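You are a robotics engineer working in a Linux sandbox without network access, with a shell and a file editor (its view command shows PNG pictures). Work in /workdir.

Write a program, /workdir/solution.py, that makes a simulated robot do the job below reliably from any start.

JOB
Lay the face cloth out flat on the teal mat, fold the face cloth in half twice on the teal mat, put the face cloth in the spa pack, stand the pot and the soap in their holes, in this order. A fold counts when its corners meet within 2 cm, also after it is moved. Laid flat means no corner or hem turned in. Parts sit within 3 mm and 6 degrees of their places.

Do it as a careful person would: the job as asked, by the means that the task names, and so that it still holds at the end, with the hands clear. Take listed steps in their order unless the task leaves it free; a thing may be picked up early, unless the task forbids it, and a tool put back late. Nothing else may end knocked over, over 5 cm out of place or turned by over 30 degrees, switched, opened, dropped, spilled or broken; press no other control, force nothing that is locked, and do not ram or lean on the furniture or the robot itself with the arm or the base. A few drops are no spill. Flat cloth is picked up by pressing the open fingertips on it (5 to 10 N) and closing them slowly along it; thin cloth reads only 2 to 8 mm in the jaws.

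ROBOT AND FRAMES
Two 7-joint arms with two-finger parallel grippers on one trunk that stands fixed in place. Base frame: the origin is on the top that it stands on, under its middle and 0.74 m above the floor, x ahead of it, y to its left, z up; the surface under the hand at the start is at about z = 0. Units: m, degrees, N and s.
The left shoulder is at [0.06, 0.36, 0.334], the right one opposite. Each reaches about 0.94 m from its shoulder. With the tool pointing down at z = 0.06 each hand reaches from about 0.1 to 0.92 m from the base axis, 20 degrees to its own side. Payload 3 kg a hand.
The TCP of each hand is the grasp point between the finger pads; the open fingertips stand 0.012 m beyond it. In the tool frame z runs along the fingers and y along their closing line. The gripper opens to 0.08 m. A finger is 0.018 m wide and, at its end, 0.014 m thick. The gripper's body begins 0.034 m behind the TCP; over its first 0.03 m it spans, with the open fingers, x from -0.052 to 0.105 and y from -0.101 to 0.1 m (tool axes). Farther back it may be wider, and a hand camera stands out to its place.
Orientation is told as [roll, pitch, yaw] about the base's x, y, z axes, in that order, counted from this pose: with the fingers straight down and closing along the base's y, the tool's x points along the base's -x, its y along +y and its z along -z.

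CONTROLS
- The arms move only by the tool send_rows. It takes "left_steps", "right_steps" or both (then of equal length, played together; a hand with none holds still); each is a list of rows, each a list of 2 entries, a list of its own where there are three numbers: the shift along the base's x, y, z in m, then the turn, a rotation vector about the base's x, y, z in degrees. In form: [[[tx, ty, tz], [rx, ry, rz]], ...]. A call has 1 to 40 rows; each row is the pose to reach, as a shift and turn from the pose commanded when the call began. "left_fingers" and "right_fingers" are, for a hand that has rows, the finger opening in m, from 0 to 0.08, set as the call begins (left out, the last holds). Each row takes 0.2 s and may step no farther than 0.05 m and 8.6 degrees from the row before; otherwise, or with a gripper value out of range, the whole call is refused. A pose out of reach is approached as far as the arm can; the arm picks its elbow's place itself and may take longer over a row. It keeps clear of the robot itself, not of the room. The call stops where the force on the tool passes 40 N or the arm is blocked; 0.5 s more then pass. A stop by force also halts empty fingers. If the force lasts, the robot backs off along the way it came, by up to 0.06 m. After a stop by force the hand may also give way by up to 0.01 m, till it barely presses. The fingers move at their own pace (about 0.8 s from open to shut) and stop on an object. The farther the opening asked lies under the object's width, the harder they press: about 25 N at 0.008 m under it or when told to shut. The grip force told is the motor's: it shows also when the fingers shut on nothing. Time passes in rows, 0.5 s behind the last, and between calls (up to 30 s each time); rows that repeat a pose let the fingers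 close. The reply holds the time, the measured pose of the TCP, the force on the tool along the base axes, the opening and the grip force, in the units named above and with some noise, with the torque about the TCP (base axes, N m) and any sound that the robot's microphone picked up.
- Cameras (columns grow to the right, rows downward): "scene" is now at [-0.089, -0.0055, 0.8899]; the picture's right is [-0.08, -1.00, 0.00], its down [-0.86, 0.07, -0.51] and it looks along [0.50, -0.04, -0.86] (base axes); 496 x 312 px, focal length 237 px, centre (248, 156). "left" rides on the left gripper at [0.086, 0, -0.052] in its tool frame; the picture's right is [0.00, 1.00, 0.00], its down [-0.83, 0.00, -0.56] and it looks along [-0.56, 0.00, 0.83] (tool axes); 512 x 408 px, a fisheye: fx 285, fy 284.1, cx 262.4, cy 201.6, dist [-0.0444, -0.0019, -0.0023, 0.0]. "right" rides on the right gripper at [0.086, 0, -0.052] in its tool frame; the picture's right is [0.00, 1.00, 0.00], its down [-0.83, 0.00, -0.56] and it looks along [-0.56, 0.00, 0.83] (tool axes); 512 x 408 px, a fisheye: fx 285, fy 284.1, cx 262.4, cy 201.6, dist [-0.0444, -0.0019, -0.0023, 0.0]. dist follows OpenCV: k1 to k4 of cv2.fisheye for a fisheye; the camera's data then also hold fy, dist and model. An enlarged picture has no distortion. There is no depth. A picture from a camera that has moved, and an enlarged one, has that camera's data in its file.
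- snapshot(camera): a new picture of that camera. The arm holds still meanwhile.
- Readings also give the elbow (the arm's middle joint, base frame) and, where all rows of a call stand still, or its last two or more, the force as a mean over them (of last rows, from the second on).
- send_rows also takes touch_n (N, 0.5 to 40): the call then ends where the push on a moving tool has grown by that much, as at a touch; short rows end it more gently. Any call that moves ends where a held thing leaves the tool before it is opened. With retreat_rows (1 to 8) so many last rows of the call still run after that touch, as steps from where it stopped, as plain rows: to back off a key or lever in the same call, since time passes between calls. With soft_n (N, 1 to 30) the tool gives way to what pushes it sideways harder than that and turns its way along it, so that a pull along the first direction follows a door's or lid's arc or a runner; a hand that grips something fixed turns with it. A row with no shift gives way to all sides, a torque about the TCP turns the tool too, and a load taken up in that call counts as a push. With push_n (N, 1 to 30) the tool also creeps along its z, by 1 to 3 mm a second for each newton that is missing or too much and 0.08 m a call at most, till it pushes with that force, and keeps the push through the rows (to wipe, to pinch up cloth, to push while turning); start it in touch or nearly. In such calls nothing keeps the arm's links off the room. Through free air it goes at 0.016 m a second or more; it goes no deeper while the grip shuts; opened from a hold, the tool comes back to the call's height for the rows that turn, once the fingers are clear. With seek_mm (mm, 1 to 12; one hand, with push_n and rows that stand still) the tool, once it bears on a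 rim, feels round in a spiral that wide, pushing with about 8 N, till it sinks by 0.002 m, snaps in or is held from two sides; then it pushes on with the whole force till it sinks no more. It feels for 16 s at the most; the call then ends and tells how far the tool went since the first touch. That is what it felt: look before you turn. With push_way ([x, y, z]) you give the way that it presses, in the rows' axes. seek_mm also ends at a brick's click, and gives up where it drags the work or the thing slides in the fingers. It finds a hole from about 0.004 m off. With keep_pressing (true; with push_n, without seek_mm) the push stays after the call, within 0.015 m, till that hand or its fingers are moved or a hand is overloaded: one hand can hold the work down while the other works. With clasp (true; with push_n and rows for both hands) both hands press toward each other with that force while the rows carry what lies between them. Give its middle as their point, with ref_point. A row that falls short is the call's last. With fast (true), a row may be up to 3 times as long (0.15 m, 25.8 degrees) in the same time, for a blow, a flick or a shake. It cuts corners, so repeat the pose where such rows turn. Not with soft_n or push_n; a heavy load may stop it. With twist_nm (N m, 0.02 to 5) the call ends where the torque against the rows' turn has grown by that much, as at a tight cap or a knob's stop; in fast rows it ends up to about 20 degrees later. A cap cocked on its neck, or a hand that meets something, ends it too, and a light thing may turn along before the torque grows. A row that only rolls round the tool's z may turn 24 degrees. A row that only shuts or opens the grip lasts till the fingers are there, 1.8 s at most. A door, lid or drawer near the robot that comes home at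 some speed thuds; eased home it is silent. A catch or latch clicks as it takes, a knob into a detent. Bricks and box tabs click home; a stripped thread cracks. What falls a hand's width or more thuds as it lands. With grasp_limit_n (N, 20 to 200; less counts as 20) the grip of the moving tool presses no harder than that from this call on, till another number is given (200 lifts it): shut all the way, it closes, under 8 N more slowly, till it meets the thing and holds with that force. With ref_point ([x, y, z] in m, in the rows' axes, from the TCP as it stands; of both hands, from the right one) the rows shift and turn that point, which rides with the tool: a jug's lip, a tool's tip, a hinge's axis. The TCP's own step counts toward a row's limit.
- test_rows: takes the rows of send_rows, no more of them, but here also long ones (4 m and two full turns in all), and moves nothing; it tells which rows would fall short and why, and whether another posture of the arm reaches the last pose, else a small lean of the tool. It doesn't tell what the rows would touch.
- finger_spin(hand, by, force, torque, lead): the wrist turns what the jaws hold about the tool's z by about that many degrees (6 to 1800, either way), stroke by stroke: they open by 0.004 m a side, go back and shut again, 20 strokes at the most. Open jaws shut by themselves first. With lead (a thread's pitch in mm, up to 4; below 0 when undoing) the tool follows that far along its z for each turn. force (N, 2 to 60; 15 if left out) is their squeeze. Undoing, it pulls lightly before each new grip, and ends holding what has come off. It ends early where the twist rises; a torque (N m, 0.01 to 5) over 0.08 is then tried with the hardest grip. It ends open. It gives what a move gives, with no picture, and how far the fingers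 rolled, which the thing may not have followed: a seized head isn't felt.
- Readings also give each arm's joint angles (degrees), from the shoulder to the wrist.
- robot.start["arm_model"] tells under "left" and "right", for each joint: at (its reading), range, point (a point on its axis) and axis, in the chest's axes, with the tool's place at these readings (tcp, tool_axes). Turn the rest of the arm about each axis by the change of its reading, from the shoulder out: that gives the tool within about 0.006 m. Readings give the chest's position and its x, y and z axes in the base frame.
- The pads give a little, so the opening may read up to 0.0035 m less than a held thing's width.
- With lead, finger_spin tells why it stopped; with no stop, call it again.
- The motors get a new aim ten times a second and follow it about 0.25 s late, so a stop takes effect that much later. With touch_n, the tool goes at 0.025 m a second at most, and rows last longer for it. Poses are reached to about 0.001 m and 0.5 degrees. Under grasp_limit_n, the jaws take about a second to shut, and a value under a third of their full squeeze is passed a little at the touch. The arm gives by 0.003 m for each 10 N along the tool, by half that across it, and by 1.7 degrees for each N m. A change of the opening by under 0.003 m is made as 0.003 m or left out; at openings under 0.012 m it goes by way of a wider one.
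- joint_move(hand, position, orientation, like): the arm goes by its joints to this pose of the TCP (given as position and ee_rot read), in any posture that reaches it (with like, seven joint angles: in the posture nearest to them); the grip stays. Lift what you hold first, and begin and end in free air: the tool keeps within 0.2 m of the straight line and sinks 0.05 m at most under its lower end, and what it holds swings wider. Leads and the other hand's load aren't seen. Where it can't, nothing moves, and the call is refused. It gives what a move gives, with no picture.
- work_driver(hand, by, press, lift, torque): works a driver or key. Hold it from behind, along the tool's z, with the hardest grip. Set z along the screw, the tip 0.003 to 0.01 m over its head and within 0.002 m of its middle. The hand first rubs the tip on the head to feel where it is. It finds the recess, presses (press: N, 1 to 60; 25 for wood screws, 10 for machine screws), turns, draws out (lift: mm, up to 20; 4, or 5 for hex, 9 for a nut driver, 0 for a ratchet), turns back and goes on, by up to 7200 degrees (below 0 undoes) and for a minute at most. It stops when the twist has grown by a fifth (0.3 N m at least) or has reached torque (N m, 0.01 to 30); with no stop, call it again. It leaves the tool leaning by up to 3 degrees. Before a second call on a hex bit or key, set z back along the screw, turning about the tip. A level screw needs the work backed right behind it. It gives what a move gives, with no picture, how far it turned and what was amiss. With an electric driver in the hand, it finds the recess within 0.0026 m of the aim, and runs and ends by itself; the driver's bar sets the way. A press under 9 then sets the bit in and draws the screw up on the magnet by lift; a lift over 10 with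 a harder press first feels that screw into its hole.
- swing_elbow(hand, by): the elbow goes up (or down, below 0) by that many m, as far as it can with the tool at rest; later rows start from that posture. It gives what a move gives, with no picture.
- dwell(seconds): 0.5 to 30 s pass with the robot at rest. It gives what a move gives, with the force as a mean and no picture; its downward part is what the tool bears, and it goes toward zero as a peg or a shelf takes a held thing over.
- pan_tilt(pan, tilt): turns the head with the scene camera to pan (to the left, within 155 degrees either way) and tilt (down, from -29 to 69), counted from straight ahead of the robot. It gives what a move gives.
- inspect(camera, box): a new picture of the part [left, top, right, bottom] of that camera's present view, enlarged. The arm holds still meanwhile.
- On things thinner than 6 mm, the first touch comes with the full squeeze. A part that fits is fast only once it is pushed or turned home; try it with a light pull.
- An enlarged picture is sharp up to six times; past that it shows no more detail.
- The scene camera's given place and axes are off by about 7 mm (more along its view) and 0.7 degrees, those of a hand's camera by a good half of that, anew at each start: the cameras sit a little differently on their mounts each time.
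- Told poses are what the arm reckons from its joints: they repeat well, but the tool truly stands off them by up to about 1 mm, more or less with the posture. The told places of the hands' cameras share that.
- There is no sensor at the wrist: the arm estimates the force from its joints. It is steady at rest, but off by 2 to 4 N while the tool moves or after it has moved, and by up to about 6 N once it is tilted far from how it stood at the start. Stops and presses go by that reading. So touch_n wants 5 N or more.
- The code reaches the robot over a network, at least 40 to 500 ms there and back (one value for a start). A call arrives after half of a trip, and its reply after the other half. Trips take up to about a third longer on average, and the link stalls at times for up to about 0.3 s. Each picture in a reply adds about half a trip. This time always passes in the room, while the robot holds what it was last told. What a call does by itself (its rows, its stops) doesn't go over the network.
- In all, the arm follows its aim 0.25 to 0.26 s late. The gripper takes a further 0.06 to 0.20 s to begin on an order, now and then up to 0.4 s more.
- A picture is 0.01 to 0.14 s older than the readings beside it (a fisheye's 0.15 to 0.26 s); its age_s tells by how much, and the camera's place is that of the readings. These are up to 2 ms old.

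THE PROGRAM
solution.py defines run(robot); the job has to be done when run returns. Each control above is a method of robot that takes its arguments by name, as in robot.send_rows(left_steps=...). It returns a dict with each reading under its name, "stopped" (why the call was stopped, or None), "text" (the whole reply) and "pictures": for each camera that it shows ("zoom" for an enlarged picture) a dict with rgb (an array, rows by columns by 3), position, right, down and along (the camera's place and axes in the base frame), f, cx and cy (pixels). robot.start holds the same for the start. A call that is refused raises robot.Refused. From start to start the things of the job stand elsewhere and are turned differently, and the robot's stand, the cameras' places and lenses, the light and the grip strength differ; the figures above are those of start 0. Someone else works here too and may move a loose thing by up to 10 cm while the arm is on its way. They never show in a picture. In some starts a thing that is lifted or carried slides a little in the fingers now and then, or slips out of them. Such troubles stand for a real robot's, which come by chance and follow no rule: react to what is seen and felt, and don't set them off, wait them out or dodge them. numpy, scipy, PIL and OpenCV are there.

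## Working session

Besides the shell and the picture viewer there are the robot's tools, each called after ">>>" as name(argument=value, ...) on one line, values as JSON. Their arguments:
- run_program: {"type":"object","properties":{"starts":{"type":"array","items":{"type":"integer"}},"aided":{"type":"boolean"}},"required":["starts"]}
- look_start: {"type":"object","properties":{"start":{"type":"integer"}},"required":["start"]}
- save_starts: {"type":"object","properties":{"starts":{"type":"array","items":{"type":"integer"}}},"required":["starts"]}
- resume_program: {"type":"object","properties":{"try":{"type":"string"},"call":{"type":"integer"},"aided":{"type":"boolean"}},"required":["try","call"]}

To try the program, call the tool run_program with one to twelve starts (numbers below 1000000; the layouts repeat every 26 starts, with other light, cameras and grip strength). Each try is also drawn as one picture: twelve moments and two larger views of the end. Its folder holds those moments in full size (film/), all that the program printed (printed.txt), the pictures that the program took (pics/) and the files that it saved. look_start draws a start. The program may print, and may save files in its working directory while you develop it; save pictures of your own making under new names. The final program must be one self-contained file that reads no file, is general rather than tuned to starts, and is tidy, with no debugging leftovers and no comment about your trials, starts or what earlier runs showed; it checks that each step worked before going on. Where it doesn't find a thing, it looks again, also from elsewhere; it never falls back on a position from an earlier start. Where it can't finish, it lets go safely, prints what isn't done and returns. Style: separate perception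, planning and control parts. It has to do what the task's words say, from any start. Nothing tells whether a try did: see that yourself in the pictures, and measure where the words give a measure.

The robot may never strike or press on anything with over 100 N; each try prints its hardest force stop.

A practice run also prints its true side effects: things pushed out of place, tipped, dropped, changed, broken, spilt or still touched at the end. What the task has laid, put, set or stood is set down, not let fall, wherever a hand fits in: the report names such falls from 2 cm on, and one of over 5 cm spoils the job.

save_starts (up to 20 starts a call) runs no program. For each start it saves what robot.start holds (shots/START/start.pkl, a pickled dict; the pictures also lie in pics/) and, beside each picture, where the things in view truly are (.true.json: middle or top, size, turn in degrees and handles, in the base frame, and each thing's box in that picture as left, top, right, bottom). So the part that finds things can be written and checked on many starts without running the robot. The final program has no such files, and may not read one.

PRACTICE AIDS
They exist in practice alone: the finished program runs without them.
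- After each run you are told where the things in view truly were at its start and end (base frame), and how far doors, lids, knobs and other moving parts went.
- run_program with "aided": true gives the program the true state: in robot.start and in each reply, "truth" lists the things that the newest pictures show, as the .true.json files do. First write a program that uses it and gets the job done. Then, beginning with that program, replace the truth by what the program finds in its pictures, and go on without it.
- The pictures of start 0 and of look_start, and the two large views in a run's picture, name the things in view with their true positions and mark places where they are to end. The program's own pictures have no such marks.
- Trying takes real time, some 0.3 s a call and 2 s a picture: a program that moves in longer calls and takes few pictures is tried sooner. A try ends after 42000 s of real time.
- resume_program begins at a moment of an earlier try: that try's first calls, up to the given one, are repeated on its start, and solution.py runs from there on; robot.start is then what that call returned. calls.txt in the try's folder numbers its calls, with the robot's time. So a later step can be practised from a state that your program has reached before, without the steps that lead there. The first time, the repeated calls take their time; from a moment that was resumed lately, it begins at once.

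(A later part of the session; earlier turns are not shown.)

```bash
cd /workdir; cat src/x27.py | head -70; for r in 027; do for d in runs/${r}_start*; do echo "== $d"; grep -E "VAR|STR|LAY|RES fold1" $d/log.txt | cut -c1-190 | head -14; done; done | head -170
```

```text
# ---- experiment 27 ----
ClothWork.LAYS = 10
def own():
    t = true('face cloth')
    if not t: raise Setback('no truth')
    return np.array(t['own_corners'])
def log_square(tag, sq, side):
    q = own()[DEV['layers']]; d = (q[:, :2] - q[1, :2]) @ sq.frame.axes.T; S = max(length(a - b) for a in d for b in d)
    say('LAY %-6s top %2d x %s u %s z %s S %d' % (tag, true('face cloth')['top_z'] * 1000, mm(d[:, 0]), mm(-d[:, 1] * side), mm(q[:, 2]), round(S * 1000)))
    return S
def x_carry_out(self):
    n, A, LO = min(DEV['start'] % 26, 11), self.arms, self.lookout; turn = -1
    while A.state['t'] < 470 and turn < 5:
        turn += 1; k = n + turn * 5
        try:
            flat = self.flatten(LO.cloth(self.site)[0] if turn else None)
            c = own(); d = c[:, :2] - c[:, :2].mean(0); f = lambda a, b: int(np.argmax(d @ (a, b)))
            order = DEV['order'] = [f(-1, -1), f(1, -1), f(1, 1), f(-1, 1)]; name = ''.join(map(str, order))
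            sign = 1 if name in ('1230', '3012', '3210', '1032') else -1
            biases = ((-0.003, 0.0, 0.003)[k % 3], (0.003, 0.0045)[k // 3 % 2]); sweep = (0.028, 0.0, 0.032)[(k // 2) % 3] if name in ('1230', '3012', '2103', '0321') else (0.028, 0.032)[k % 2]
            say('VAR fold1', name, 'skew seen', mm(skew(flat[1])), 'true', mm(skew(c[:, :2])), 'bias moving/still', np.array(biases) * 1000, 'sweep', mm(sweep))
            strip = self.fold_once(*flat, biases[::sign], sweep)
            br, tr, tl, bl = own()[order][:, :2]; M = strip.frame.axes; e = {1: M @ (bl - tl), -1: M @ (br - tr)}
            side = 1 if e[1][1] + e[-1][1] >= 0 else -1
            tips = {1: np.max([strip.frame.local(p) for p in (bl, tl)], 0), -1: np.max([strip.frame.local(p) * (1, -1) for p in (br, tr)], 0) * (1, -1)}
            say('STR %s top %2d side %d moving %s still %s tip errors %s %s' % (name, true('face cloth')['top_z'] * 1000, side, mm(e[side] * (1, side)), mm(e[-side] * (1, side)), mm(strip.tip(1) - tips[1]), mm(strip.tip(-1) - tips[-1])))
            if strip.outline.size[0] < 0.28 or max(map(length, e.values())) > 0.05: raise Setback('strip spoilt')
            DEV['layers'] = order[::side]; LO.corners(strip, {'left': 1, 'right': -1})
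            sweep = (0, 0.04)[(n + turn) % 2]; say('VAR fold2 sweep', mm(sweep))
            square = self.fold_twice(strip, side, sweep); S = log_square('turned', square, side)
            LO.corners(square, {'left' if side < 0 else 'right': -side})
            if S < 0.035:
                square = self.stow(square); log_square('stowed', square, side); LO.corners(square, {'left': -side})
        except Setback:
            self.set_down()
ClothWork.carry_out = x_carry_out
PartWork.carry_out = lambda self: None
== runs/027_start52
 131  241.8 VAR fold1 2301 skew seen -7 true -8 bias moving/still [-3.  3.] sweep 28
 143  263.7 RES fold1 size [312, 155] area 0.485 ledge x+ 4 y- 7 y+ 0 w [150, 149] TRUE open 0.52 top 18 c0-c3 [-3, 304, -7] c1-c2 [0, 302, 0]
 143  263.7 STR 2301 top 18 side -1 moving [-9, 9] still [-6, 11] tip errors [3, 0] [1, 1]
 155  271.8 VAR fold2 sweep 0
 166  300.4 LAY turned top 37 x [-7, 0, -1, -8] u [-11, 0, -1, -9] z [3, 6, 13, 22] S 13
 197  349.4 LAY stowed top 52 x [-18, 0, 3, -2] u [-64, 0, 0, -10] z [6, 7, 12, 23] S 68
 255  441.8 VAR fold1 2103 skew seen -6 true -4 bias moving/still [3.  4.5] sweep 32
 267  462.9 RES fold1 size [309, 155] area 0.490 ledge x+ 4 y- 12 y+ 0 w [145, 149] TRUE open 0.52 top 21 c0-c3 [17, 28, 18] c1-c2 [7, 9, 3]
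 267  462.9 STR 2103 top 21 side -1 moving [-7, 9] still [-18, 28] tip errors [2, -2] [2, 1]
 279  471.1 VAR fold2 sweep 40
 291  500.8 LAY turned top 51 x [-4, 0, -4, -18] u [-11, 0, 2, -70] z [3, 10, 23, 47] S 73
== runs/027_start53
  77  146.1 VAR fold1 1230 skew seen 3 true 3 bias moving/still [0. 3.] sweep 28
  89  169.7 RES fold1 size [307, 166] area 0.508 ledge x+ 0 y- 0 y+ 9 w [151, 153] TRUE open 0.54 top 18 c0-c3 [-9, 5, 1] c1-c2 [-15, 3, 0]
  89  169.7 STR 1230 top 18 side 1 moving [-9, 5] still [-15, 3] tip errors [4, 0] [4, 0]
 101  178.5 VAR fold2 sweep 40
 113  215.4 LAY turned top 39 x [-15, 0, -1, -9] u [-4, 0, 2, -16] z [3, 3, 20, 23] S 20
 146  282.9 LAY stowed top 62 x [-16, 0, 0, -6] u [-5, 0, 36, 20] z [7, 7, 10, 34] S 44
 218  407.8 VAR fold1 0321 skew seen -15 true -13 bias moving/still [-3.  3.] sweep 28
 230  430.5 RES fold1 size [310, 164] area 0.511 ledge x+ 0 y- 11 y+ 0 w [153, 146] TRUE open 0.54 top 17 c0-c3 [-13, -11, 0] c1-c2 [-13, -8, -3]
 230  430.5 STR 0321 top 17 side -1 moving [-13, 11] still [-13, 8] tip errors [3, 0] [3, 1]
 242  439.9 VAR fold2 sweep 0
 253  469.8 LAY turned top 39 x [-13, 0, -1, -9] u [-8, 0, -7, -30] z [3, 6, 23, 32] S 31
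 284  520.9 LAY stowed top 61 x [-19, 0, 0, -3] u [-28, 0, 29, 12] z [7, 7, 18, 37] S 60
== runs/027_start54
  80  167.7 VAR fold1 1230 skew seen 4 true 5 bias moving/still [3. 3.] sweep 0
  91  190.1 RES fold1 size [305, 163] area 0.504 ledge x+ 0 y- 0 y+ 4 w [149, 150] TRUE open 0.54 top 25 c0-c3 [-8, 4, -4] c1-c2 [-10, 2, -2]
  91  190.1 STR 1230 top 25 side 1 moving [-8, 4] still [-10, 2] tip errors [2, 0] [5, 0]
 103  201.9 VAR fold2 sweep 0
 114  235.3 LAY turned top 43 x [-10, 0, -3, -7] u [-2, 0, 2, -18] z [3, 6, 18, 25] S 20
 147  308.9 LAY stowed top 61 x [-15, 0, -2, -7] u [-21, 0, 44, 28] z [7, 7, 9, 26] S 67
== runs/027_start55
  84  167.6 VAR fold1 1230 skew seen 2 true 2 bias moving/still [-3.   4.5] sweep 0
  95  188.0 RES fold1 size [307, 163] area 0.512 ledge x+ 0 y- 0 y+ 7 w [148, 151] TRUE open 0.54 top 22 c0-c3 [-14, 6, -2] c1-c2 [-12, 4, -5]
  95  188.0 STR 1230 top 22 side 1 moving [-14, 6] still [-12, 4] tip errors [2, 0] [2, -1]
 107  197.5 VAR fold2 sweep 40
 119  229.6 LAY turned top 41 x [-12, 0, -1, -8] u [-4, 0, -8, -29] z [3, 7, 13, 20] S 30
 152  295.3 LAY stowed top 56 x [-12, 0, -4, -12] u [-22, 0, 21, 10] z [7, 7, 14, 43] S 44
== runs/027_start56
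  74  143.9 VAR fold1 1230 skew seen 7 true 10 bias moving/still [0.  4.5] sweep 32
  86  167.9 RES fold1 size [311, 165] area 0.515 ledge x+ 0 y- 0 y+ 10 w [150, 153] TRUE open 0.54 top 18 c0-c3 [-10, 10, -1] c1-c2 [-14, 5, 0]
  86  167.9 STR 1230 top 18 side 1 moving [-10, 10] still [-14, 5] tip errors [4, 0] [3, -1]
  98  179.1 VAR fold2 sweep 0
 109  211.5 LAY turned top 42 x [-15, 0, -3, -9] u [-4, 0, -2, -20] z [3, 3, 16, 21] S 22
 142  281.5 LAY stowed top 58 x [-30, 0, -5, -12] u [-30, 0, 0, -13] z [6, 7, 24, 36] S 42
 215  419.5 VAR fold1 0123 skew seen -15 true -12 bias moving/still [-3.   4.5] sweep 32
 227  442.8 RES fold1 size [315, 164] area 0.505 ledge x+ 0 y- 11 y+ 0 w [150, 149] TRUE open 0.54 top 19 c0-c3 [0, -303, 2] c1-c2 [4, -302, 0]
 227  442.8 STR 0123 top 19 side -1 moving [-13, 12] still [-9, 11] tip errors [4, 0] [0, 0]
 239  453.2 VAR fold2 sweep 40
== runs/027_start57
  66  117.9 VAR fold1 1230 skew seen 3 true 4 bias moving/still [3.  4.5] sweep 32
  78  141.1 RES fold1 size [314, 165] area 0.505 ledge x+ 0 y- 0 y+ 14 w [150, 144] TRUE open 0.54 top 18 c0-c3 [-6, 13, -2] c1-c2 [1, 12, -2]
  78  141.1 STR 1230 top 18 side 1 moving [-6, 13] still [1, 12] tip errors [3, 1] [3, -1]
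  90  151.6 VAR fold2 sweep 40
 102  188.6 LAY turned top 45 x [0, 0, -5, -10] u [-12, 0, -9, -30] z [3, 5, 15, 26] S 31
 135  256.0 LAY stowed top 57 x [-4, 0, -10, -10] u [-27, 0, 27, 4] z [12, 7, 23, 32] S 54
 241  458.6 VAR fold1 1032 skew seen 2 true 3 bias moving/still [0.  4.5] sweep 28
 253  483.1 RES fold1 size [311, 157] area 0.488 ledge x+ 0 y- 4 y+ 7 w [149, 151] TRUE open 0.52 top 16 c0-c3 [1, -302, -3] c1-c2 [0, -300, 0]
 253  483.1 STR 1032 top 16 side 1 moving [-9, 6] still [-10, 8] tip errors [1, 2] [0, 1]
 265  492.8 VAR fold2 sweep 0
 276  524.3 LAY turned top 40 x [-9, 0, -2, -8] u [-8, 0, -7, -16] z [3, 8, 15, 22] S 18
 309  593.8 LAY stowed top 63 x [-11, 0, -7, -10] u [-27, 0, 7, 4] z [7, 7, 8, 27] S 34
== runs/027_start58
 157  299.8 VAR fold1 3012 skew seen 13 true 14 bias moving/still [-3.  3.] sweep 28
 169  321.9 RES fold1 size [312, 155] area 0.493 ledge x+ 5 y- 0 y+ 11 w [150, 150] TRUE open 0.53 top 17 c0-c3 [17, -12, 3] c1-c2 [12, -11, 5]
 169  321.9 STR 3012 top 17 side 1 moving [-12, 11] still [-17, 12] tip errors [1, 1] [0, 0]
 181  331.4 VAR fold2 sweep 0
 192  366.0 LAY turned top 38 x [-16, 0, -5, -11] u [-10, 0, -2, -11] z [3, 5, 12, 21] S 19
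 225  434.5 LAY stowed top 59 x [-18, 0, -9, -13] u [-17, 0, 40, 32] z [7, 7, 7, 21] S 58
 329  628.9 VAR fold1 2301 skew seen -9 true -6 bias moving/still [3.  4.5] sweep 32
 341  654.4 RES fold1 size [314, 160] area 0.481 ledge x+ 10 y- 11 y+ 0 w [142, 148] TRUE open 0.52 top 24 c0-c3 [-26, 302, 1] c1-c2 [-14, 299, -1]
 341  654.4 STR 2301 top 24 side -1 moving [-6, 12] still [5, 15] tip errors [-1, -2] [-1, -2]
 353  664.1 VAR fold2 sweep 40
 365  697.2 LAY turned top 45 x [4, 0, 3, -4] u [-15, 0, 5, -12] z [3, 6, 19, 22] S 19
 396  751.2 LAY stowed top 64 x [6, 0, -1, -12] u [-44, 0, 8, -3] z [7, 7, 15, 20] S 53
== runs/027_start59
 141  259.2 VAR fold1 2301 skew seen -6 true -5 bias moving/still [0. 3.] sweep 32
 153  279.3 RES fold1 size [312, 153] area 0.492 ledge x+ 0 y- 7 y+ 0 w [150, 149] TRUE open 0.52 top 18 c0-c3 [4, 304, -13] c1-c2 [1, 300, 0]
 153  279.3 STR 2301 top 18 side -1 moving [-10, 7] still [-13, 11] tip errors [0, -3] [1, -3]
 165  287.3 VAR fold2 sweep 40
 177  319.4 LAY turned top 42 x [-13, 0, -4, -12] u [-9, 0, -1, -11] z [3, 3, 14, 24] S 16
 208  369.0 LAY stowed top 48 x [-16, 0, -8, -13] u [-19, 0, 33, 25] z [7, 7, 12, 28] S 53
 283  493.1 VAR fold1 3210 skew seen 9 true 7 bias moving/still [-3.  3.] sweep 28
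 295  513.4 RES fold1 size [315, 164] area 0.503 ledge x+ 0 y- 0 y+ 7 w [149, 152] TRUE open 0.53 top 17 c0-c3 [-4, 303, 2] c1-c2 [-3, 302, 1]
 295  513.4 STR 3210 top 17 side 1 moving [-10, 9] still [-9, 8] tip errors [1, -1] [1, -1]
 307  521.5 VAR fold2 sweep 0
 318  551.0 LAY turned top 40 x [-9, 0, 1, -6] u [-9, 0, -5, -24] z [3, 9, 19, 28] S 25
 351  614.4 LAY stowed top 69 x [-18, 0, 2, -2] u [-23, 0, 29, 12] z [7, 7, 15, 26] S 55
== runs/027_start60
 100  180.7 VAR fold1 2103 skew seen -10 true -8 bias moving/still [3. 3.] sweep 0
 111  200.8 RES fold1 size [308, 154] area 0.491 ledge x+ 4 y- 7 y+ 0 w [149, 149] TRUE open 0.52 top 17 c0-c3 [13, 7, 8] c1-c2 [6, 4, 4]
 111  200.8 STR 2103 top 17 side -1 moving [-6, 4] still [-13, 7] tip errors [1, -1] [0, -2]
 123  208.9 VAR fold2 sweep 0
 134  238.8 LAY turned top 54 x [-13, 0, -1, -13] u [-6, 0, 2, -62] z [3, 9, 17, 50] S 65
 173  302.0 VAR fold1 0321 skew seen -5 true -3 bias moving/still [0. 3.] sweep 28
 185  324.2 RES fold1 size [311, 162] area 0.500 ledge x+ 0 y- 12 y+ 0 w [147, 149] TRUE open 0.54 top 17 c0-c3 [-9, -11, 0] c1-c2 [1, -10, -5]
 185  324.2 STR 0321 top 17 side -1 moving [-9, 11] still [1, 10] tip errors [3, 1] [3, 2]
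 197  332.9 VAR fold2 sweep 40
 209  368.5 LAY turned top 36 x [0, 0, -3, -8] u [-10, 0, 3, -7] z [3, 8, 22, 23] S 13
 240  420.6 LAY stowed top 58 x [-16, 0, 3, 3] u [-18, 0, 49, 38] z [7, 7, 14, 27] S 70
 313  540.1 VAR fold1 2103 skew seen -14 true -12 bias moving/still [-3.  3.] sweep 28
 325  561.9 RES fold1 size [312, 156] area 0.493 ledge x+ 4 y- 9 y+ 0 w [150, 150] TRUE open 0.53 top 16 c0-c3 [12, 11, 7] c1-c2 [9, 10, 7]
 325  561.9 STR 2103 top 16 side -1 moving [-9, 10] still [-12, 11] tip errors [1, -1] [0, 0]
== runs/027_start61
  74  131.6 VAR fold1 1230 skew seen 0 true 2 bias moving/still [-3.   4.5] sweep 0
  85  152.6 RES fold1 size [311, 162] area 0.512 ledge x+ 0 y- 0 y+ 11 w [150, 150] TRUE open 0.54 top 19 c0-c3 [-9, 10, -5] c1-c2 [-9, 9, -5]
  85  152.6 STR 1230 top 19 side 1 moving [-9, 10] still [-9, 9] tip errors [2, -1] [2, 0]
  97  161.4 VAR fold2 sweep 40
 109  193.2 LAY turned top 42 x [-10, 0, -4, -11] u [-9, 0, -2, -23] z [3, 8, 14, 21] S 25
 142  259.1 LAY stowed top 56 x [-19, 0, -4, -11] u [-41, 0, 22, 4] z [9, 7, 20, 28] S 65
 213  375.4 VAR fold1 0321 skew seen -11 true -10 bias moving/still [3. 3.] sweep 0
 224  397.1 RES fold1 size [306, 163] area 0.512 ledge x+ 0 y- 7 y+ 0 w [153, 149] TRUE open 0.54 top 18 c0-c3 [-8, -8, -7] c1-c2 [-13, -6, 0]
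 224  397.1 STR 0321 top 18 side -1 moving [-8, 8] still [-13, 6] tip errors [3, 2] [3, 5]
 236  405.8 VAR fold2 sweep 0
 247  435.8 LAY turned top 37 x [-14, 0, 2, -5] u [-5, 0, 13, -4] z [3, 3, 15, 24] S 24
 278  487.6 LAY stowed top 50 x [-21, 0, -2, -5] u [-9, 0, 43, 27] z [7, 7, 7, 24] S 55
== runs/027_start62
  74  129.8 VAR fold1 1230 skew seen 5 true 9 bias moving/still [0.  4.5] sweep 32
  86  150.9 RES fold1 size [312, 161] area 0.510 ledge x+ 0 y- 0 y+ 15 w [151, 148] TRUE open 0.53 top 17 c0-c3 [-6, 16, -11] c1-c2 [0, 12, -3]
  86  150.9 STR 1230 top 17 side 1 moving [-5, 16] still [1, 12] tip errors [2, 1] [1, -2]
  98  159.8 VAR fold2 sweep 0
 109  190.1 LAY turned top 46 x [0, 0, -6, -11] u [-9, 0, -2, -16] z [3, 6, 13, 23] S 20
 142  254.2 LAY stowed top 71 x [-7, 0, -6, -10] u [-9, 0, 37, 29] z [7, 7, 11, 29] S 46
 206  357.6 VAR fold1 1032 skew seen 13 true 13 bias moving/still [-3.   4.5] sweep 32
 218  379.4 RES fold1 size [315, 156] area 0.495 ledge x+ 0 y- 4 y+ 10 w [150, 152] TRUE open 0.52 top 19 c0-c3 [1, -303, 1] c1-c2 [0, -302, 0]
 218  379.4 STR 1032 top 19 side 1 moving [-10, 11] still [-11, 12] tip errors [1, 2] [1, 1]
 230  387.4 VAR fold2 sweep 40
 242  417.4 LAY turned top 39 x [-11, 0, -2, -9] u [-11, 0, -7, -12] z [3, 11, 16, 22] S 16
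 275  480.7 LAY stowed top 59 x [-9, 0, -6, -12] u [-27, 0, 5, -1] z [7, 8, 12, 22] S 32
== runs/027_start64
  78  134.1 VAR fold1 1230 skew seen 4 true 2 bias moving/still [3.  4.5] sweep 32
  90  156.6 RES fold1 size [313, 162] area 0.512 ledge x+ 0 y- 0 y+ 12 w [150, 151] TRUE open 0.54 top 19 c0-c3 [-8, 9, 1] c1-c2 [-6, 9, -4]
  90  156.6 STR 1230 top 19 side 1 moving [-8, 9] still [-6, 9] tip errors [2, 2] [1, -1]
 102  166.4 VAR fold2 sweep 40
 128  222.2 VAR fold1 1230 skew seen 5 true 4 bias moving/still [0.  4.5] sweep 32
 140  243.9 RES fold1 size [315, 160] area 0.505 ledge x+ 0 y- 0 y+ 12 w [149, 150] TRUE open 0.54 top 20 c0-c3 [-9, 12, -1] c1-c2 [-5, 10, -4]
 140  243.9 STR 1230 top 20 side 1 moving [-9, 12] still [-5, 10] tip errors [0, 0] [0, -1]
 152  253.6 VAR fold2 sweep 0
 163  284.9 LAY turned top 49 x [-5, 0, -8, -20] u [-10, 0, -12, -25] z [3, 7, 17, 22] S 32
 196  350.7 LAY stowed top 73 x [-14, 0, -6, -17] u [-7, 0, 34, 21] z [7, 7, 18, 40] S 41
```

```bash
cd /workdir; grep -n -A22 "^def first_fold" runs/021_start0/solution.py; grep -n -A22 "^def first_fold" src/parts27/d_plan.py; cat src/x21.py | head -50; ls runs | sed 's/_start.*//' | uniq -c | tr '\n' ' '
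```

```text
776:def first_fold(outline, corners, site):
777-    """Lift the cloth by the middles of its side hems and lay it down double, the crease nearest."""
778-    frame = square_frame(corners)
779-    local = frame.local(corners)
780-    grips = []
781-    for side, ahead in ((1, 0.004), (-1, 0.006)):
782-        middle = frame.world(local[local[:, 1] * side > 0].mean(0) + (ahead, -side * 0.018))
783-        out = frame.axes[1] * side
784-        grips.append(middle - out * max(0.012 - outline.reach(middle, out), 0))
785-    grip = Hold(*grips, X, True).waypoint
786-    gap, crease = length(grips[0] - grips[1]), site - X * 0.06
787-    lift = [at_height(grip, 0.10), at_height(grip, 0.17), abreast(crease + X * 0.19, gap, 0.175)]
788-    return grip, lift, [abreast(crease + X * ahead, gap, z) for ahead, z in ((0.16, 0.15), (0.03, 0.041), (0, 0.026))]
789-
790-
791-def second_fold(strip, opening):
792-    """Take both layers at the strip's left end and turn them over onto its right end."""
793-    lane = strip.extent(0, 1, 0.12) - 0.06
794-    inset = 0.004 + opening / 2
795-    start = strip.frame.world((lane, strip.extent(1, 1, lane) - inset))
796-    end = strip.frame.world((lane, -strip.extent(1, -1, lane) + inset + opening / 2 + 0.016))
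797-    arc = ((0, 0), (0.03, 0.04), (0.25, 0.09), (0.5, 0.11), (0.75, 0.095), (0.95, 0.06), (1, 0.045))
798-    grip, *path = solo('left', *[pose(start + (end - start) * share, z, strip.frame.yaw) for share, z in arc])
204:def first_fold(outline, corners, site, biases):
205-    """Lift the cloth by the middles of its side hems and lay it down double, the crease nearest."""
206-    frame = square_frame(corners)
207-    local = frame.local(corners)
208-    grips = []
209-    for side, bias in zip((1, -1), biases):
210-        middle = frame.world(local[local[:, 1] * side > 0].mean(0) + (bias, -side * 0.018))
211-        out = frame.axes[1] * side
212-        grips.append(middle - out * max(0.012 - outline.reach(middle, out), 0))
213-    grip = Hold(*grips, X, True).waypoint
214-    gap, crease = length(grips[0] - grips[1]), site - X * 0.06
215-    lift = [at_height(grip, 0.10), at_height(grip, 0.17), abreast(crease + X * 0.19, gap, 0.175)]
216-    return grip, lift, [abreast(crease + X * ahead, gap, z) for ahead, z in ((0.16, 0.15), (0.03, 0.041), (0, 0.026))]
217-
218-
219-def second_fold(strip, side, opening, back=0.06, over=0.004, short=0.023, drift=0.006):
220-    """Take both layers at that end of the strip and turn them over onto its other end."""
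221-    inset = over + opening / 2
222-    start = strip.frame.world(strip.tip(side) - (back, side * inset))
223-    end = strip.frame.world(strip.tip(-side) + (drift - back, side * (inset + opening / 2 + short)))
224-    arc = ((0, 0), (0.03, 0.04), (0.25, 0.09), (0.5, 0.11), (0.75, 0.095), (0.95, 0.06), (1, 0.045))
225-    grip, *path = solo('left', *[pose(start + (end - start) * share, z, strip.frame.yaw) for share, z in arc])
226-    return grip, path
ClothWork.ROUNDS, ClothWork.LAYS, PartWork.TRIES = 2, 5, 3
      1 002       1 003       1 004       1 005       1 006       2 007       6 008       1 009       1 010       8 011      11 012      12 013      12 015      12 016      12 017      12 018      12 019       1 020      12 021      12 022       1 023       1 024       1 025      12 026      12 027       1 028       1 029       1 030      12 031      12 032 
```

```bash
cd /workdir; for d in runs/021_start* runs/022_start*; do echo "== $d"; grep -E "RES (flat|fold1|fold2)" $d/log.txt | sed -E 's/size.*TRUE//' | cut -c1-150; done; grep -n "ahead in" runs/022_start*/solution.py | head -1; grep -n -A14 "def fold_once" runs/027_start52/solution.py; grep -n -A10 "^def brushing_path" runs/027_start52/solution.py
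```

```text
== runs/021_start0
== runs/021_start1
  79  158.2 RES flat TRUE open 1.00 top 7 sides [297, 302, 299, 296] mid [502, 7]
  89  180.0 RES fold1  open 0.54 top 17 c0-c3 [-10, 9, -4] c1-c2 [-9, 4, -4]
 101  204.6 RES fold2  open 0.28 top 43 x [-5, -1, 8, 0] y [2, 9, 5, -16] z [22, 3, 6, 13] SPREAD 25
== runs/021_start10
  71  140.8 RES flat TRUE open 1.00 top 11 sides [297, 296, 301, 299] mid [492, -6]
  81  159.2 RES fold1  open 0.53 top 18 c0-c3 [-1, 7, -9] c1-c2 [-10, 6, -2]
  93  179.0 RES fold2  open 0.28 top 45 x [-5, 0, 12, -8] y [1, 12, 8, -20] z [19, 3, 6, 5] SPREAD 35
== runs/021_start12
  83  180.6 RES flat TRUE open 1.00 top 8 sides [300, 297, 297, 298] mid [496, -9]
  93  201.3 RES fold1  open 0.54 top 18 c0-c3 [-9, 13, -1] c1-c2 [-3, 9, -4]
 105  225.9 RES fold2  open 0.28 top 39 x [-6, 4, 6, -5] y [2, 14, 5, -19] z [19, 3, 7, 12] SPREAD 34
== runs/021_start2
  78  152.9 RES flat TRUE open 1.00 top 7 sides [296, 295, 297, 300] mid [491, -51]
  88  170.6 RES fold1  open 0.53 top 18 c0-c3 [-10, 19, -2] c1-c2 [17, 15, -4]
 102  192.6 RES fold2  open 0.38 top 41 c0-c3 [58, 177, -18] c1-c2 [16, 16, -4]
== runs/021_start3
  99  229.6 RES flat TRUE open 1.00 top 8 sides [300, 297, 294, 301] mid [492, -13]
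 109  251.9 RES fold1  open 0.53 top 17 c0-c3 [-8, 13, -1] c1-c2 [11, 13, -3]
 121  277.1 RES fold2  open 0.28 top 42 x [-5, 9, -2, -3] y [-2, 15, 1, -15] z [17, 3, 6, 8] SPREAD 32
== runs/021_start4
  78  173.0 RES flat TRUE open 1.00 top 8 sides [301, 297, 296, 300] mid [493, -10]
  88  193.4 RES fold1  open 0.53 top 33 c0-c3 [-5, 20, -1] c1-c2 [25, 17, 0]
 100  217.3 RES fold2  open 0.27 top 42 x [-3, 14, -10, -2] y [-4, 13, -5, -5] z [19, 3, 3, 13] SPREAD 30
== runs/021_start5
 112  205.2 RES flat TRUE open 1.00 top 9 sides [302, 301, 291, 295] mid [504, -5]
 122  224.5 RES fold1  open 0.53 top 17 c0-c3 [-9, 15, 0] c1-c2 [6, 14, -2]
 134  244.8 RES fold2  open 0.28 top 36 x [-7, 7, 3, -4] y [-2, 16, 2, -15] z [19, 4, 5, 11] SPREAD 33
== runs/021_start6
== runs/021_start7
  97  185.6 RES flat TRUE open 1.00 top 8 sides [294, 298, 300, 297] mid [508, -5]
 109  210.5 RES fold1  open 0.53 top 17 c0-c3 [-5, 15, -1] c1-c2 [9, 15, -1]
 121  232.0 RES fold2  open 0.28 top 39 x [-4, 7, -1, -2] y [0, 15, 0, -14] z [20, 5, 4, 12] SPREAD 30
== runs/021_start8
== runs/021_start9
  67  120.3 RES flat TRUE open 1.00 top 8 sides [297, 295, 293, 301] mid [491, -1]
  77  139.8 RES fold1  open 0.51 top 33 c0-c3 [-4, 15, -1] c1-c2 [25, 12, -1]
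  89  161.9 RES fold2  open 0.26 top 53 x [5, 9, -15, 2] y [2, 12, -1, -11] z [14, 3, 4, 9] SPREAD 27
== runs/022_start0
 105  184.6 RES flat TRUE open 1.00 top 9 sides [298, 299, 301, 300] mid [499, -102]
 116  205.3 RES fold1  open 0.54 top 18 c0-c3 [-11, 4, 2] c1-c2 [-12, 1, -4]
== runs/022_start1
  76  151.4 RES flat TRUE open 1.00 top 7 sides [296, 292, 297, 299] mid [481, -8]
  87  173.4 RES fold1  open 0.54 top 19 c0-c3 [-12, 7, -3] c1-c2 [-13, 6, 0]
 100  198.1 RES fold2  open 0.27 top 63 x [-3, -9, 4, 6] y [40, -34, -39, 34] z [29, 3, 3, 34] SPREAD 78
== runs/022_start10
  74  126.0 RES flat TRUE open 1.00 top 10 sides [298, 294, 295, 300] mid [499, -11]
  85  145.0 RES fold1  open 0.53 top 17 c0-c3 [4, 3, -5] c1-c2 [-7, 2, -3]
  98  166.6 RES fold2  open 0.28 top 38 x [4, -2, 5, -6] y [8, 8, 8, -22] z [23, 3, 8, 7] SPREAD 32
 188  321.6 RES flat TRUE open 1.00 top 8 sides [296, 297, 301, 298] mid [521, -19]
 201  346.8 RES fold1  open 0.52 top 36 c0-c3 [1, 302, -4] c1-c2 [-3, 299, 1]
 214  368.4 RES fold2  open 0.27 top 55 x [4, -1, -4, 2] y [-15, 15, -5, 4] z [22, 23, 3, 10] SPREAD 30
 295  510.2 RES flat TRUE open 1.00 top 7 sides [298, 294, 302, 300] mid [503, -5]
 306  528.9 RES fold1  open 0.52 top 18 c0-c3 [15, 6, 3] c1-c2 [9, 6, 6]
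 319  549.8 RES fold2  open 0.28 top 36 x [5, 4, -4, -5] y [-14, 3, -3, 14] z [10, 8, 3, 22] SPREAD 30
== runs/022_start12
  72  138.5 RES flat TRUE open 1.00 top 7 sides [298, 296, 301, 302] mid [490, 0]
  83  161.0 RES fold1  open 0.53 top 19 c0-c3 [-9, 6, -1] c1-c2 [-16, 4, 0]
  96  185.5 RES fold2  open 0.28 top 40 x [-3, -6, 9, 2] y [4, 7, 4, -15] z [21, 3, 3, 17] SPREAD 23
 203  402.0 RES flat TRUE open 1.00 top 8 sides [302, 297, 298, 300] mid [496, -15]
 214  430.0 RES fold1  open 0.52 top 29 c0-c3 [0, -302, 5] c1-c2 [-2, -301, -1]
 304  611.0 RES flat TRUE open 1.00 top 7 sides [303, 300, 294, 298] mid [508, -19]
== runs/022_start2
  74  130.4 RES flat TRUE open 1.00 top 7 sides [301, 294, 298, 302] mid [490, -53]
  85  151.0 RES fold1  open 0.54 top 17 c0-c3 [-10, 2, -3] c1-c2 [-10, 2, -3]
  98  172.3 RES fold2  open 0.29 top 41 x [-2, -6, 5, 3] y [5, 5, 5, -16] z [21, 3, 6, 16] SPREAD 23
 176  309.2 RES flat TRUE open 1.00 top 10 sides [302, 302, 294, 295] mid [496, -44]
 187  329.4 RES fold1  open 0.53 top 17 c0-c3 [11, -9, 5] c1-c2 [10, -8, 1]
 200  350.3 RES fold2  open 0.27 top 35 x [4, 3, -1, -8] y [-5, -5, 9, 2] z [7, 16, 21, 3] SPREAD 15
== runs/022_start3
  90  213.2 RES flat TRUE open 1.00 top 8 sides [300, 296, 294, 300] mid [490, -10]
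 101  238.2 RES fold1  open 0.53 top 18 c0-c3 [-11, 3, -2] c1-c2 [-14, 0, 0]
 114  267.3 RES fold2  open 0.29 top 41 x [-2, -8, 5, 4] y [4, 5, 7, -16] z [20, 3, 4, 10] SPREAD 24
 245  565.5 RES flat TRUE open 1.00 top 8 sides [297, 290, 302, 300] mid [514, -2]
 256  590.3 RES fold1  open 0.52 top 30 c0-c3 [1, -303, -1] c1-c2 [-5, -302, 0]
 269  618.4 RES fold2  open 0.25 top 53 x [5, -12, -1, 9] y [-30, -22, 33, 19] z [4, 3, 34, 41] SPREAD 63
== runs/022_start4
  85  163.9 RES flat TRUE open 1.00 top 7 sides [297, 302, 298, 298] mid [508, -1]
  96  185.7 RES fold1  open 0.55 top 18 c0-c3 [-7, 4, -5] c1-c2 [-11, 3, -1]
 109  210.6 RES fold2  open 0.29 top 40 x [0, -6, 5, 3] y [6, 6, 6, -16] z [21, 3, 3, 7] SPREAD 24
 252  489.9 RES flat TRUE open 1.00 top 8 sides [297, 300, 299, 298] mid [496, 8]
 263  512.0 RES fold1  open 0.52 top 32 c0-c3 [4, -5, 4] c1-c2 [6, -3, 4]
 276  535.6 RES fold2  open 0.27 top 31 x [2, 0, -2, -2] y [-6, -5, 12, -1] z [7, 18, 22, 3] SPREAD 18
== runs/022_start5
  80  133.0 RES flat TRUE open 1.00 top 9 sides [290, 298, 302, 301] mid [490, 13]
  91  154.6 RES fold1  open 0.54 top 29 c0-c3 [-8, 3, -4] c1-c2 [-10, 1, -1]
 104  178.4 RES fold2  open 0.26 top 67 x [0, -6, 4, 1] y [37, -40, -38, 40] z [32, 3, 4, 38] SPREAD 80
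 206  365.4 RES flat TRUE open 1.00 top 8 sides [299, 298, 295, 300] mid [511, -8]
 217  386.2 RES fold1  open 0.52 top 19 c0-c3 [12, 6, 6] c1-c2 [10, 6, 4]
 230  410.3 RES fold2  open 0.28 top 35 x [3, 4, -5, -4] y [-13, 2, -3, 13] z [16, 7, 3, 24] SPREAD 27
 364  660.4 RES flat TRUE open 1.00 top 9 sides [303, 297, 299, 297] mid [492, 9]
 375  681.7 RES fold1  open 0.51 top 32 c0-c3 [-1, 303, -11] c1-c2 [-4, 302, 0]
 388  704.6 RES fold2  open 0.27 top 57 x [5, -3, -6, 4] y [-16, 16, -4, 4] z [18, 24, 3, 11] SPREAD 33
== runs/022_start6
  68  140.3 RES flat TRUE open 1.00 top 8 sides [296, 294, 300, 296] mid [482, -4]
  79  162.4 RES fold1  open 0.51 top 35 c0-c3 [1, -302, 3] c1-c2 [1, -298, 7]
  92  187.9 RES fold2  open 0.26 top 64 x [1, 8, 1, -9] y [-23, -16, 6, 34] z [6, 13, 40, 46] SPREAD 59
 244  490.9 RES flat TRUE open 1.00 top 8 sides [302, 297, 298, 298] mid [493, -12]
 255  514.1 RES fold1  open 0.52 top 20 c0-c3 [0, 303, -5] c1-c2 [-4, 300, -2]
 268  540.2 RES fold2  open 0.27 top 40 x [4, -7, -5, 6] y [-12, 7, 2, 3] z [20, 21, 3, 7] SPREAD 22
== runs/022_start7
 210  370.4 RES flat TRUE open 1.00 top 7 sides [299, 300, 296, 298] mid [492, 5]
 221  392.6 RES fold1  open 0.53 top 31 c0-c3 [-6, -1, -6] c1-c2 [-8, -2, -7]
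 234  415.5 RES fold2  open 0.28 top 56 x [-3, -7, 1, 8] y [45, -35, -33, 23] z [42, 3, 10, 52] SPREAD 80
== runs/022_start8
  64   99.2 RES flat TRUE open 1.00 top 9 sides [297, 298, 298, 300] mid [490, 8]
  75  119.3 RES fold1  open 0.53 top 29 c0-c3 [-8, 3, -4] c1-c2 [-10, 0, -1]
  88  141.8 RES fold2  open 0.29 top 42 x [-5, -2, 10, -4] y [2, 7, 9, -19] z [21, 3, 5, 12] SPREAD 31
 207  344.8 RES flat TRUE open 1.00 top 8 sides [302, 298, 295, 296] mid [503, 1]
 218  365.1 RES fold1  open 0.53 top 37 c0-c3 [3, 302, 0] c1-c2 [0, 300, -2]
 231  386.6 RES fold2  open 0.28 top 50 x [-3, 4, 6, -7] y [4, -13, 4, 6] z [24, 12, 4, 3] SPREAD 22
 318  538.4 RES flat TRUE open 1.00 top 9 sides [293, 294, 300, 299] mid [484, 3]
 329  559.6 RES fold1  open 0.52 top 29 c0-c3 [0, -301, 0] c1-c2 [-2, -300, 2]
 342  580.5 RES fold2  open 0.28 top 50 x [-3, -2, 3, 2] y [-13, -5, -4, 22] z [3, 9, 35, 29] SPREAD 35
== runs/022_start9
 111  201.0 RES flat TRUE open 1.00 top 8 sides [302, 300, 296, 292] mid [494, -5]
 122  220.5 RES fold1  open 0.52 top 18 c0-c3 [16, -5, 0] c1-c2 [13, -3, 2]
 135  242.1 RES fold2  open 0.26 top 51 x [8, 8, -6, -8] y [-41, 34, 48, -40] z [3, 32, 31, 3] SPREAD 90
 278  507.3 RES flat TRUE open 1.00 top 7 sides [299, 297, 303, 297] mid [515, -6]
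 289  528.1 RES fold1  open 0.52 top 36 c0-c3 [1, -301, -1] c1-c2 [-2, -300, 0]
 302  550.5 RES fold2  open 0.28 top 38 x [11, 1, -10, -2] y [4, 15, -3, -15] z [7, 3, 19, 6] SPREAD 30
1418:    def fold_once(self, outline, corners, biases, sweep):
1419-        grip, lift, lay = first_fold(outline, corners, self.site, biases)
1420-        self.arms.pinch(grip, 0.04)
1421-        self.arms.carry(lift, 0.03)
1422-        self.arms.move(lay, 0.025)
1423-        self.let_go(HANDS)
1424-        if sweep:
1425-            self.arms.shift(HANDS, (-0.05, 0, sweep - 0.026))
1426-        return self.see_strip()
1427-
1428-    def see_strip(self):
1429-        outline, views = self.lookout.cloth(self.site)
1430-        return Stack.seen(views, outline.box.centre, 0, 2)
1431-
1432-    def fold_twice(self, strip, side, sweep, **kw):
```

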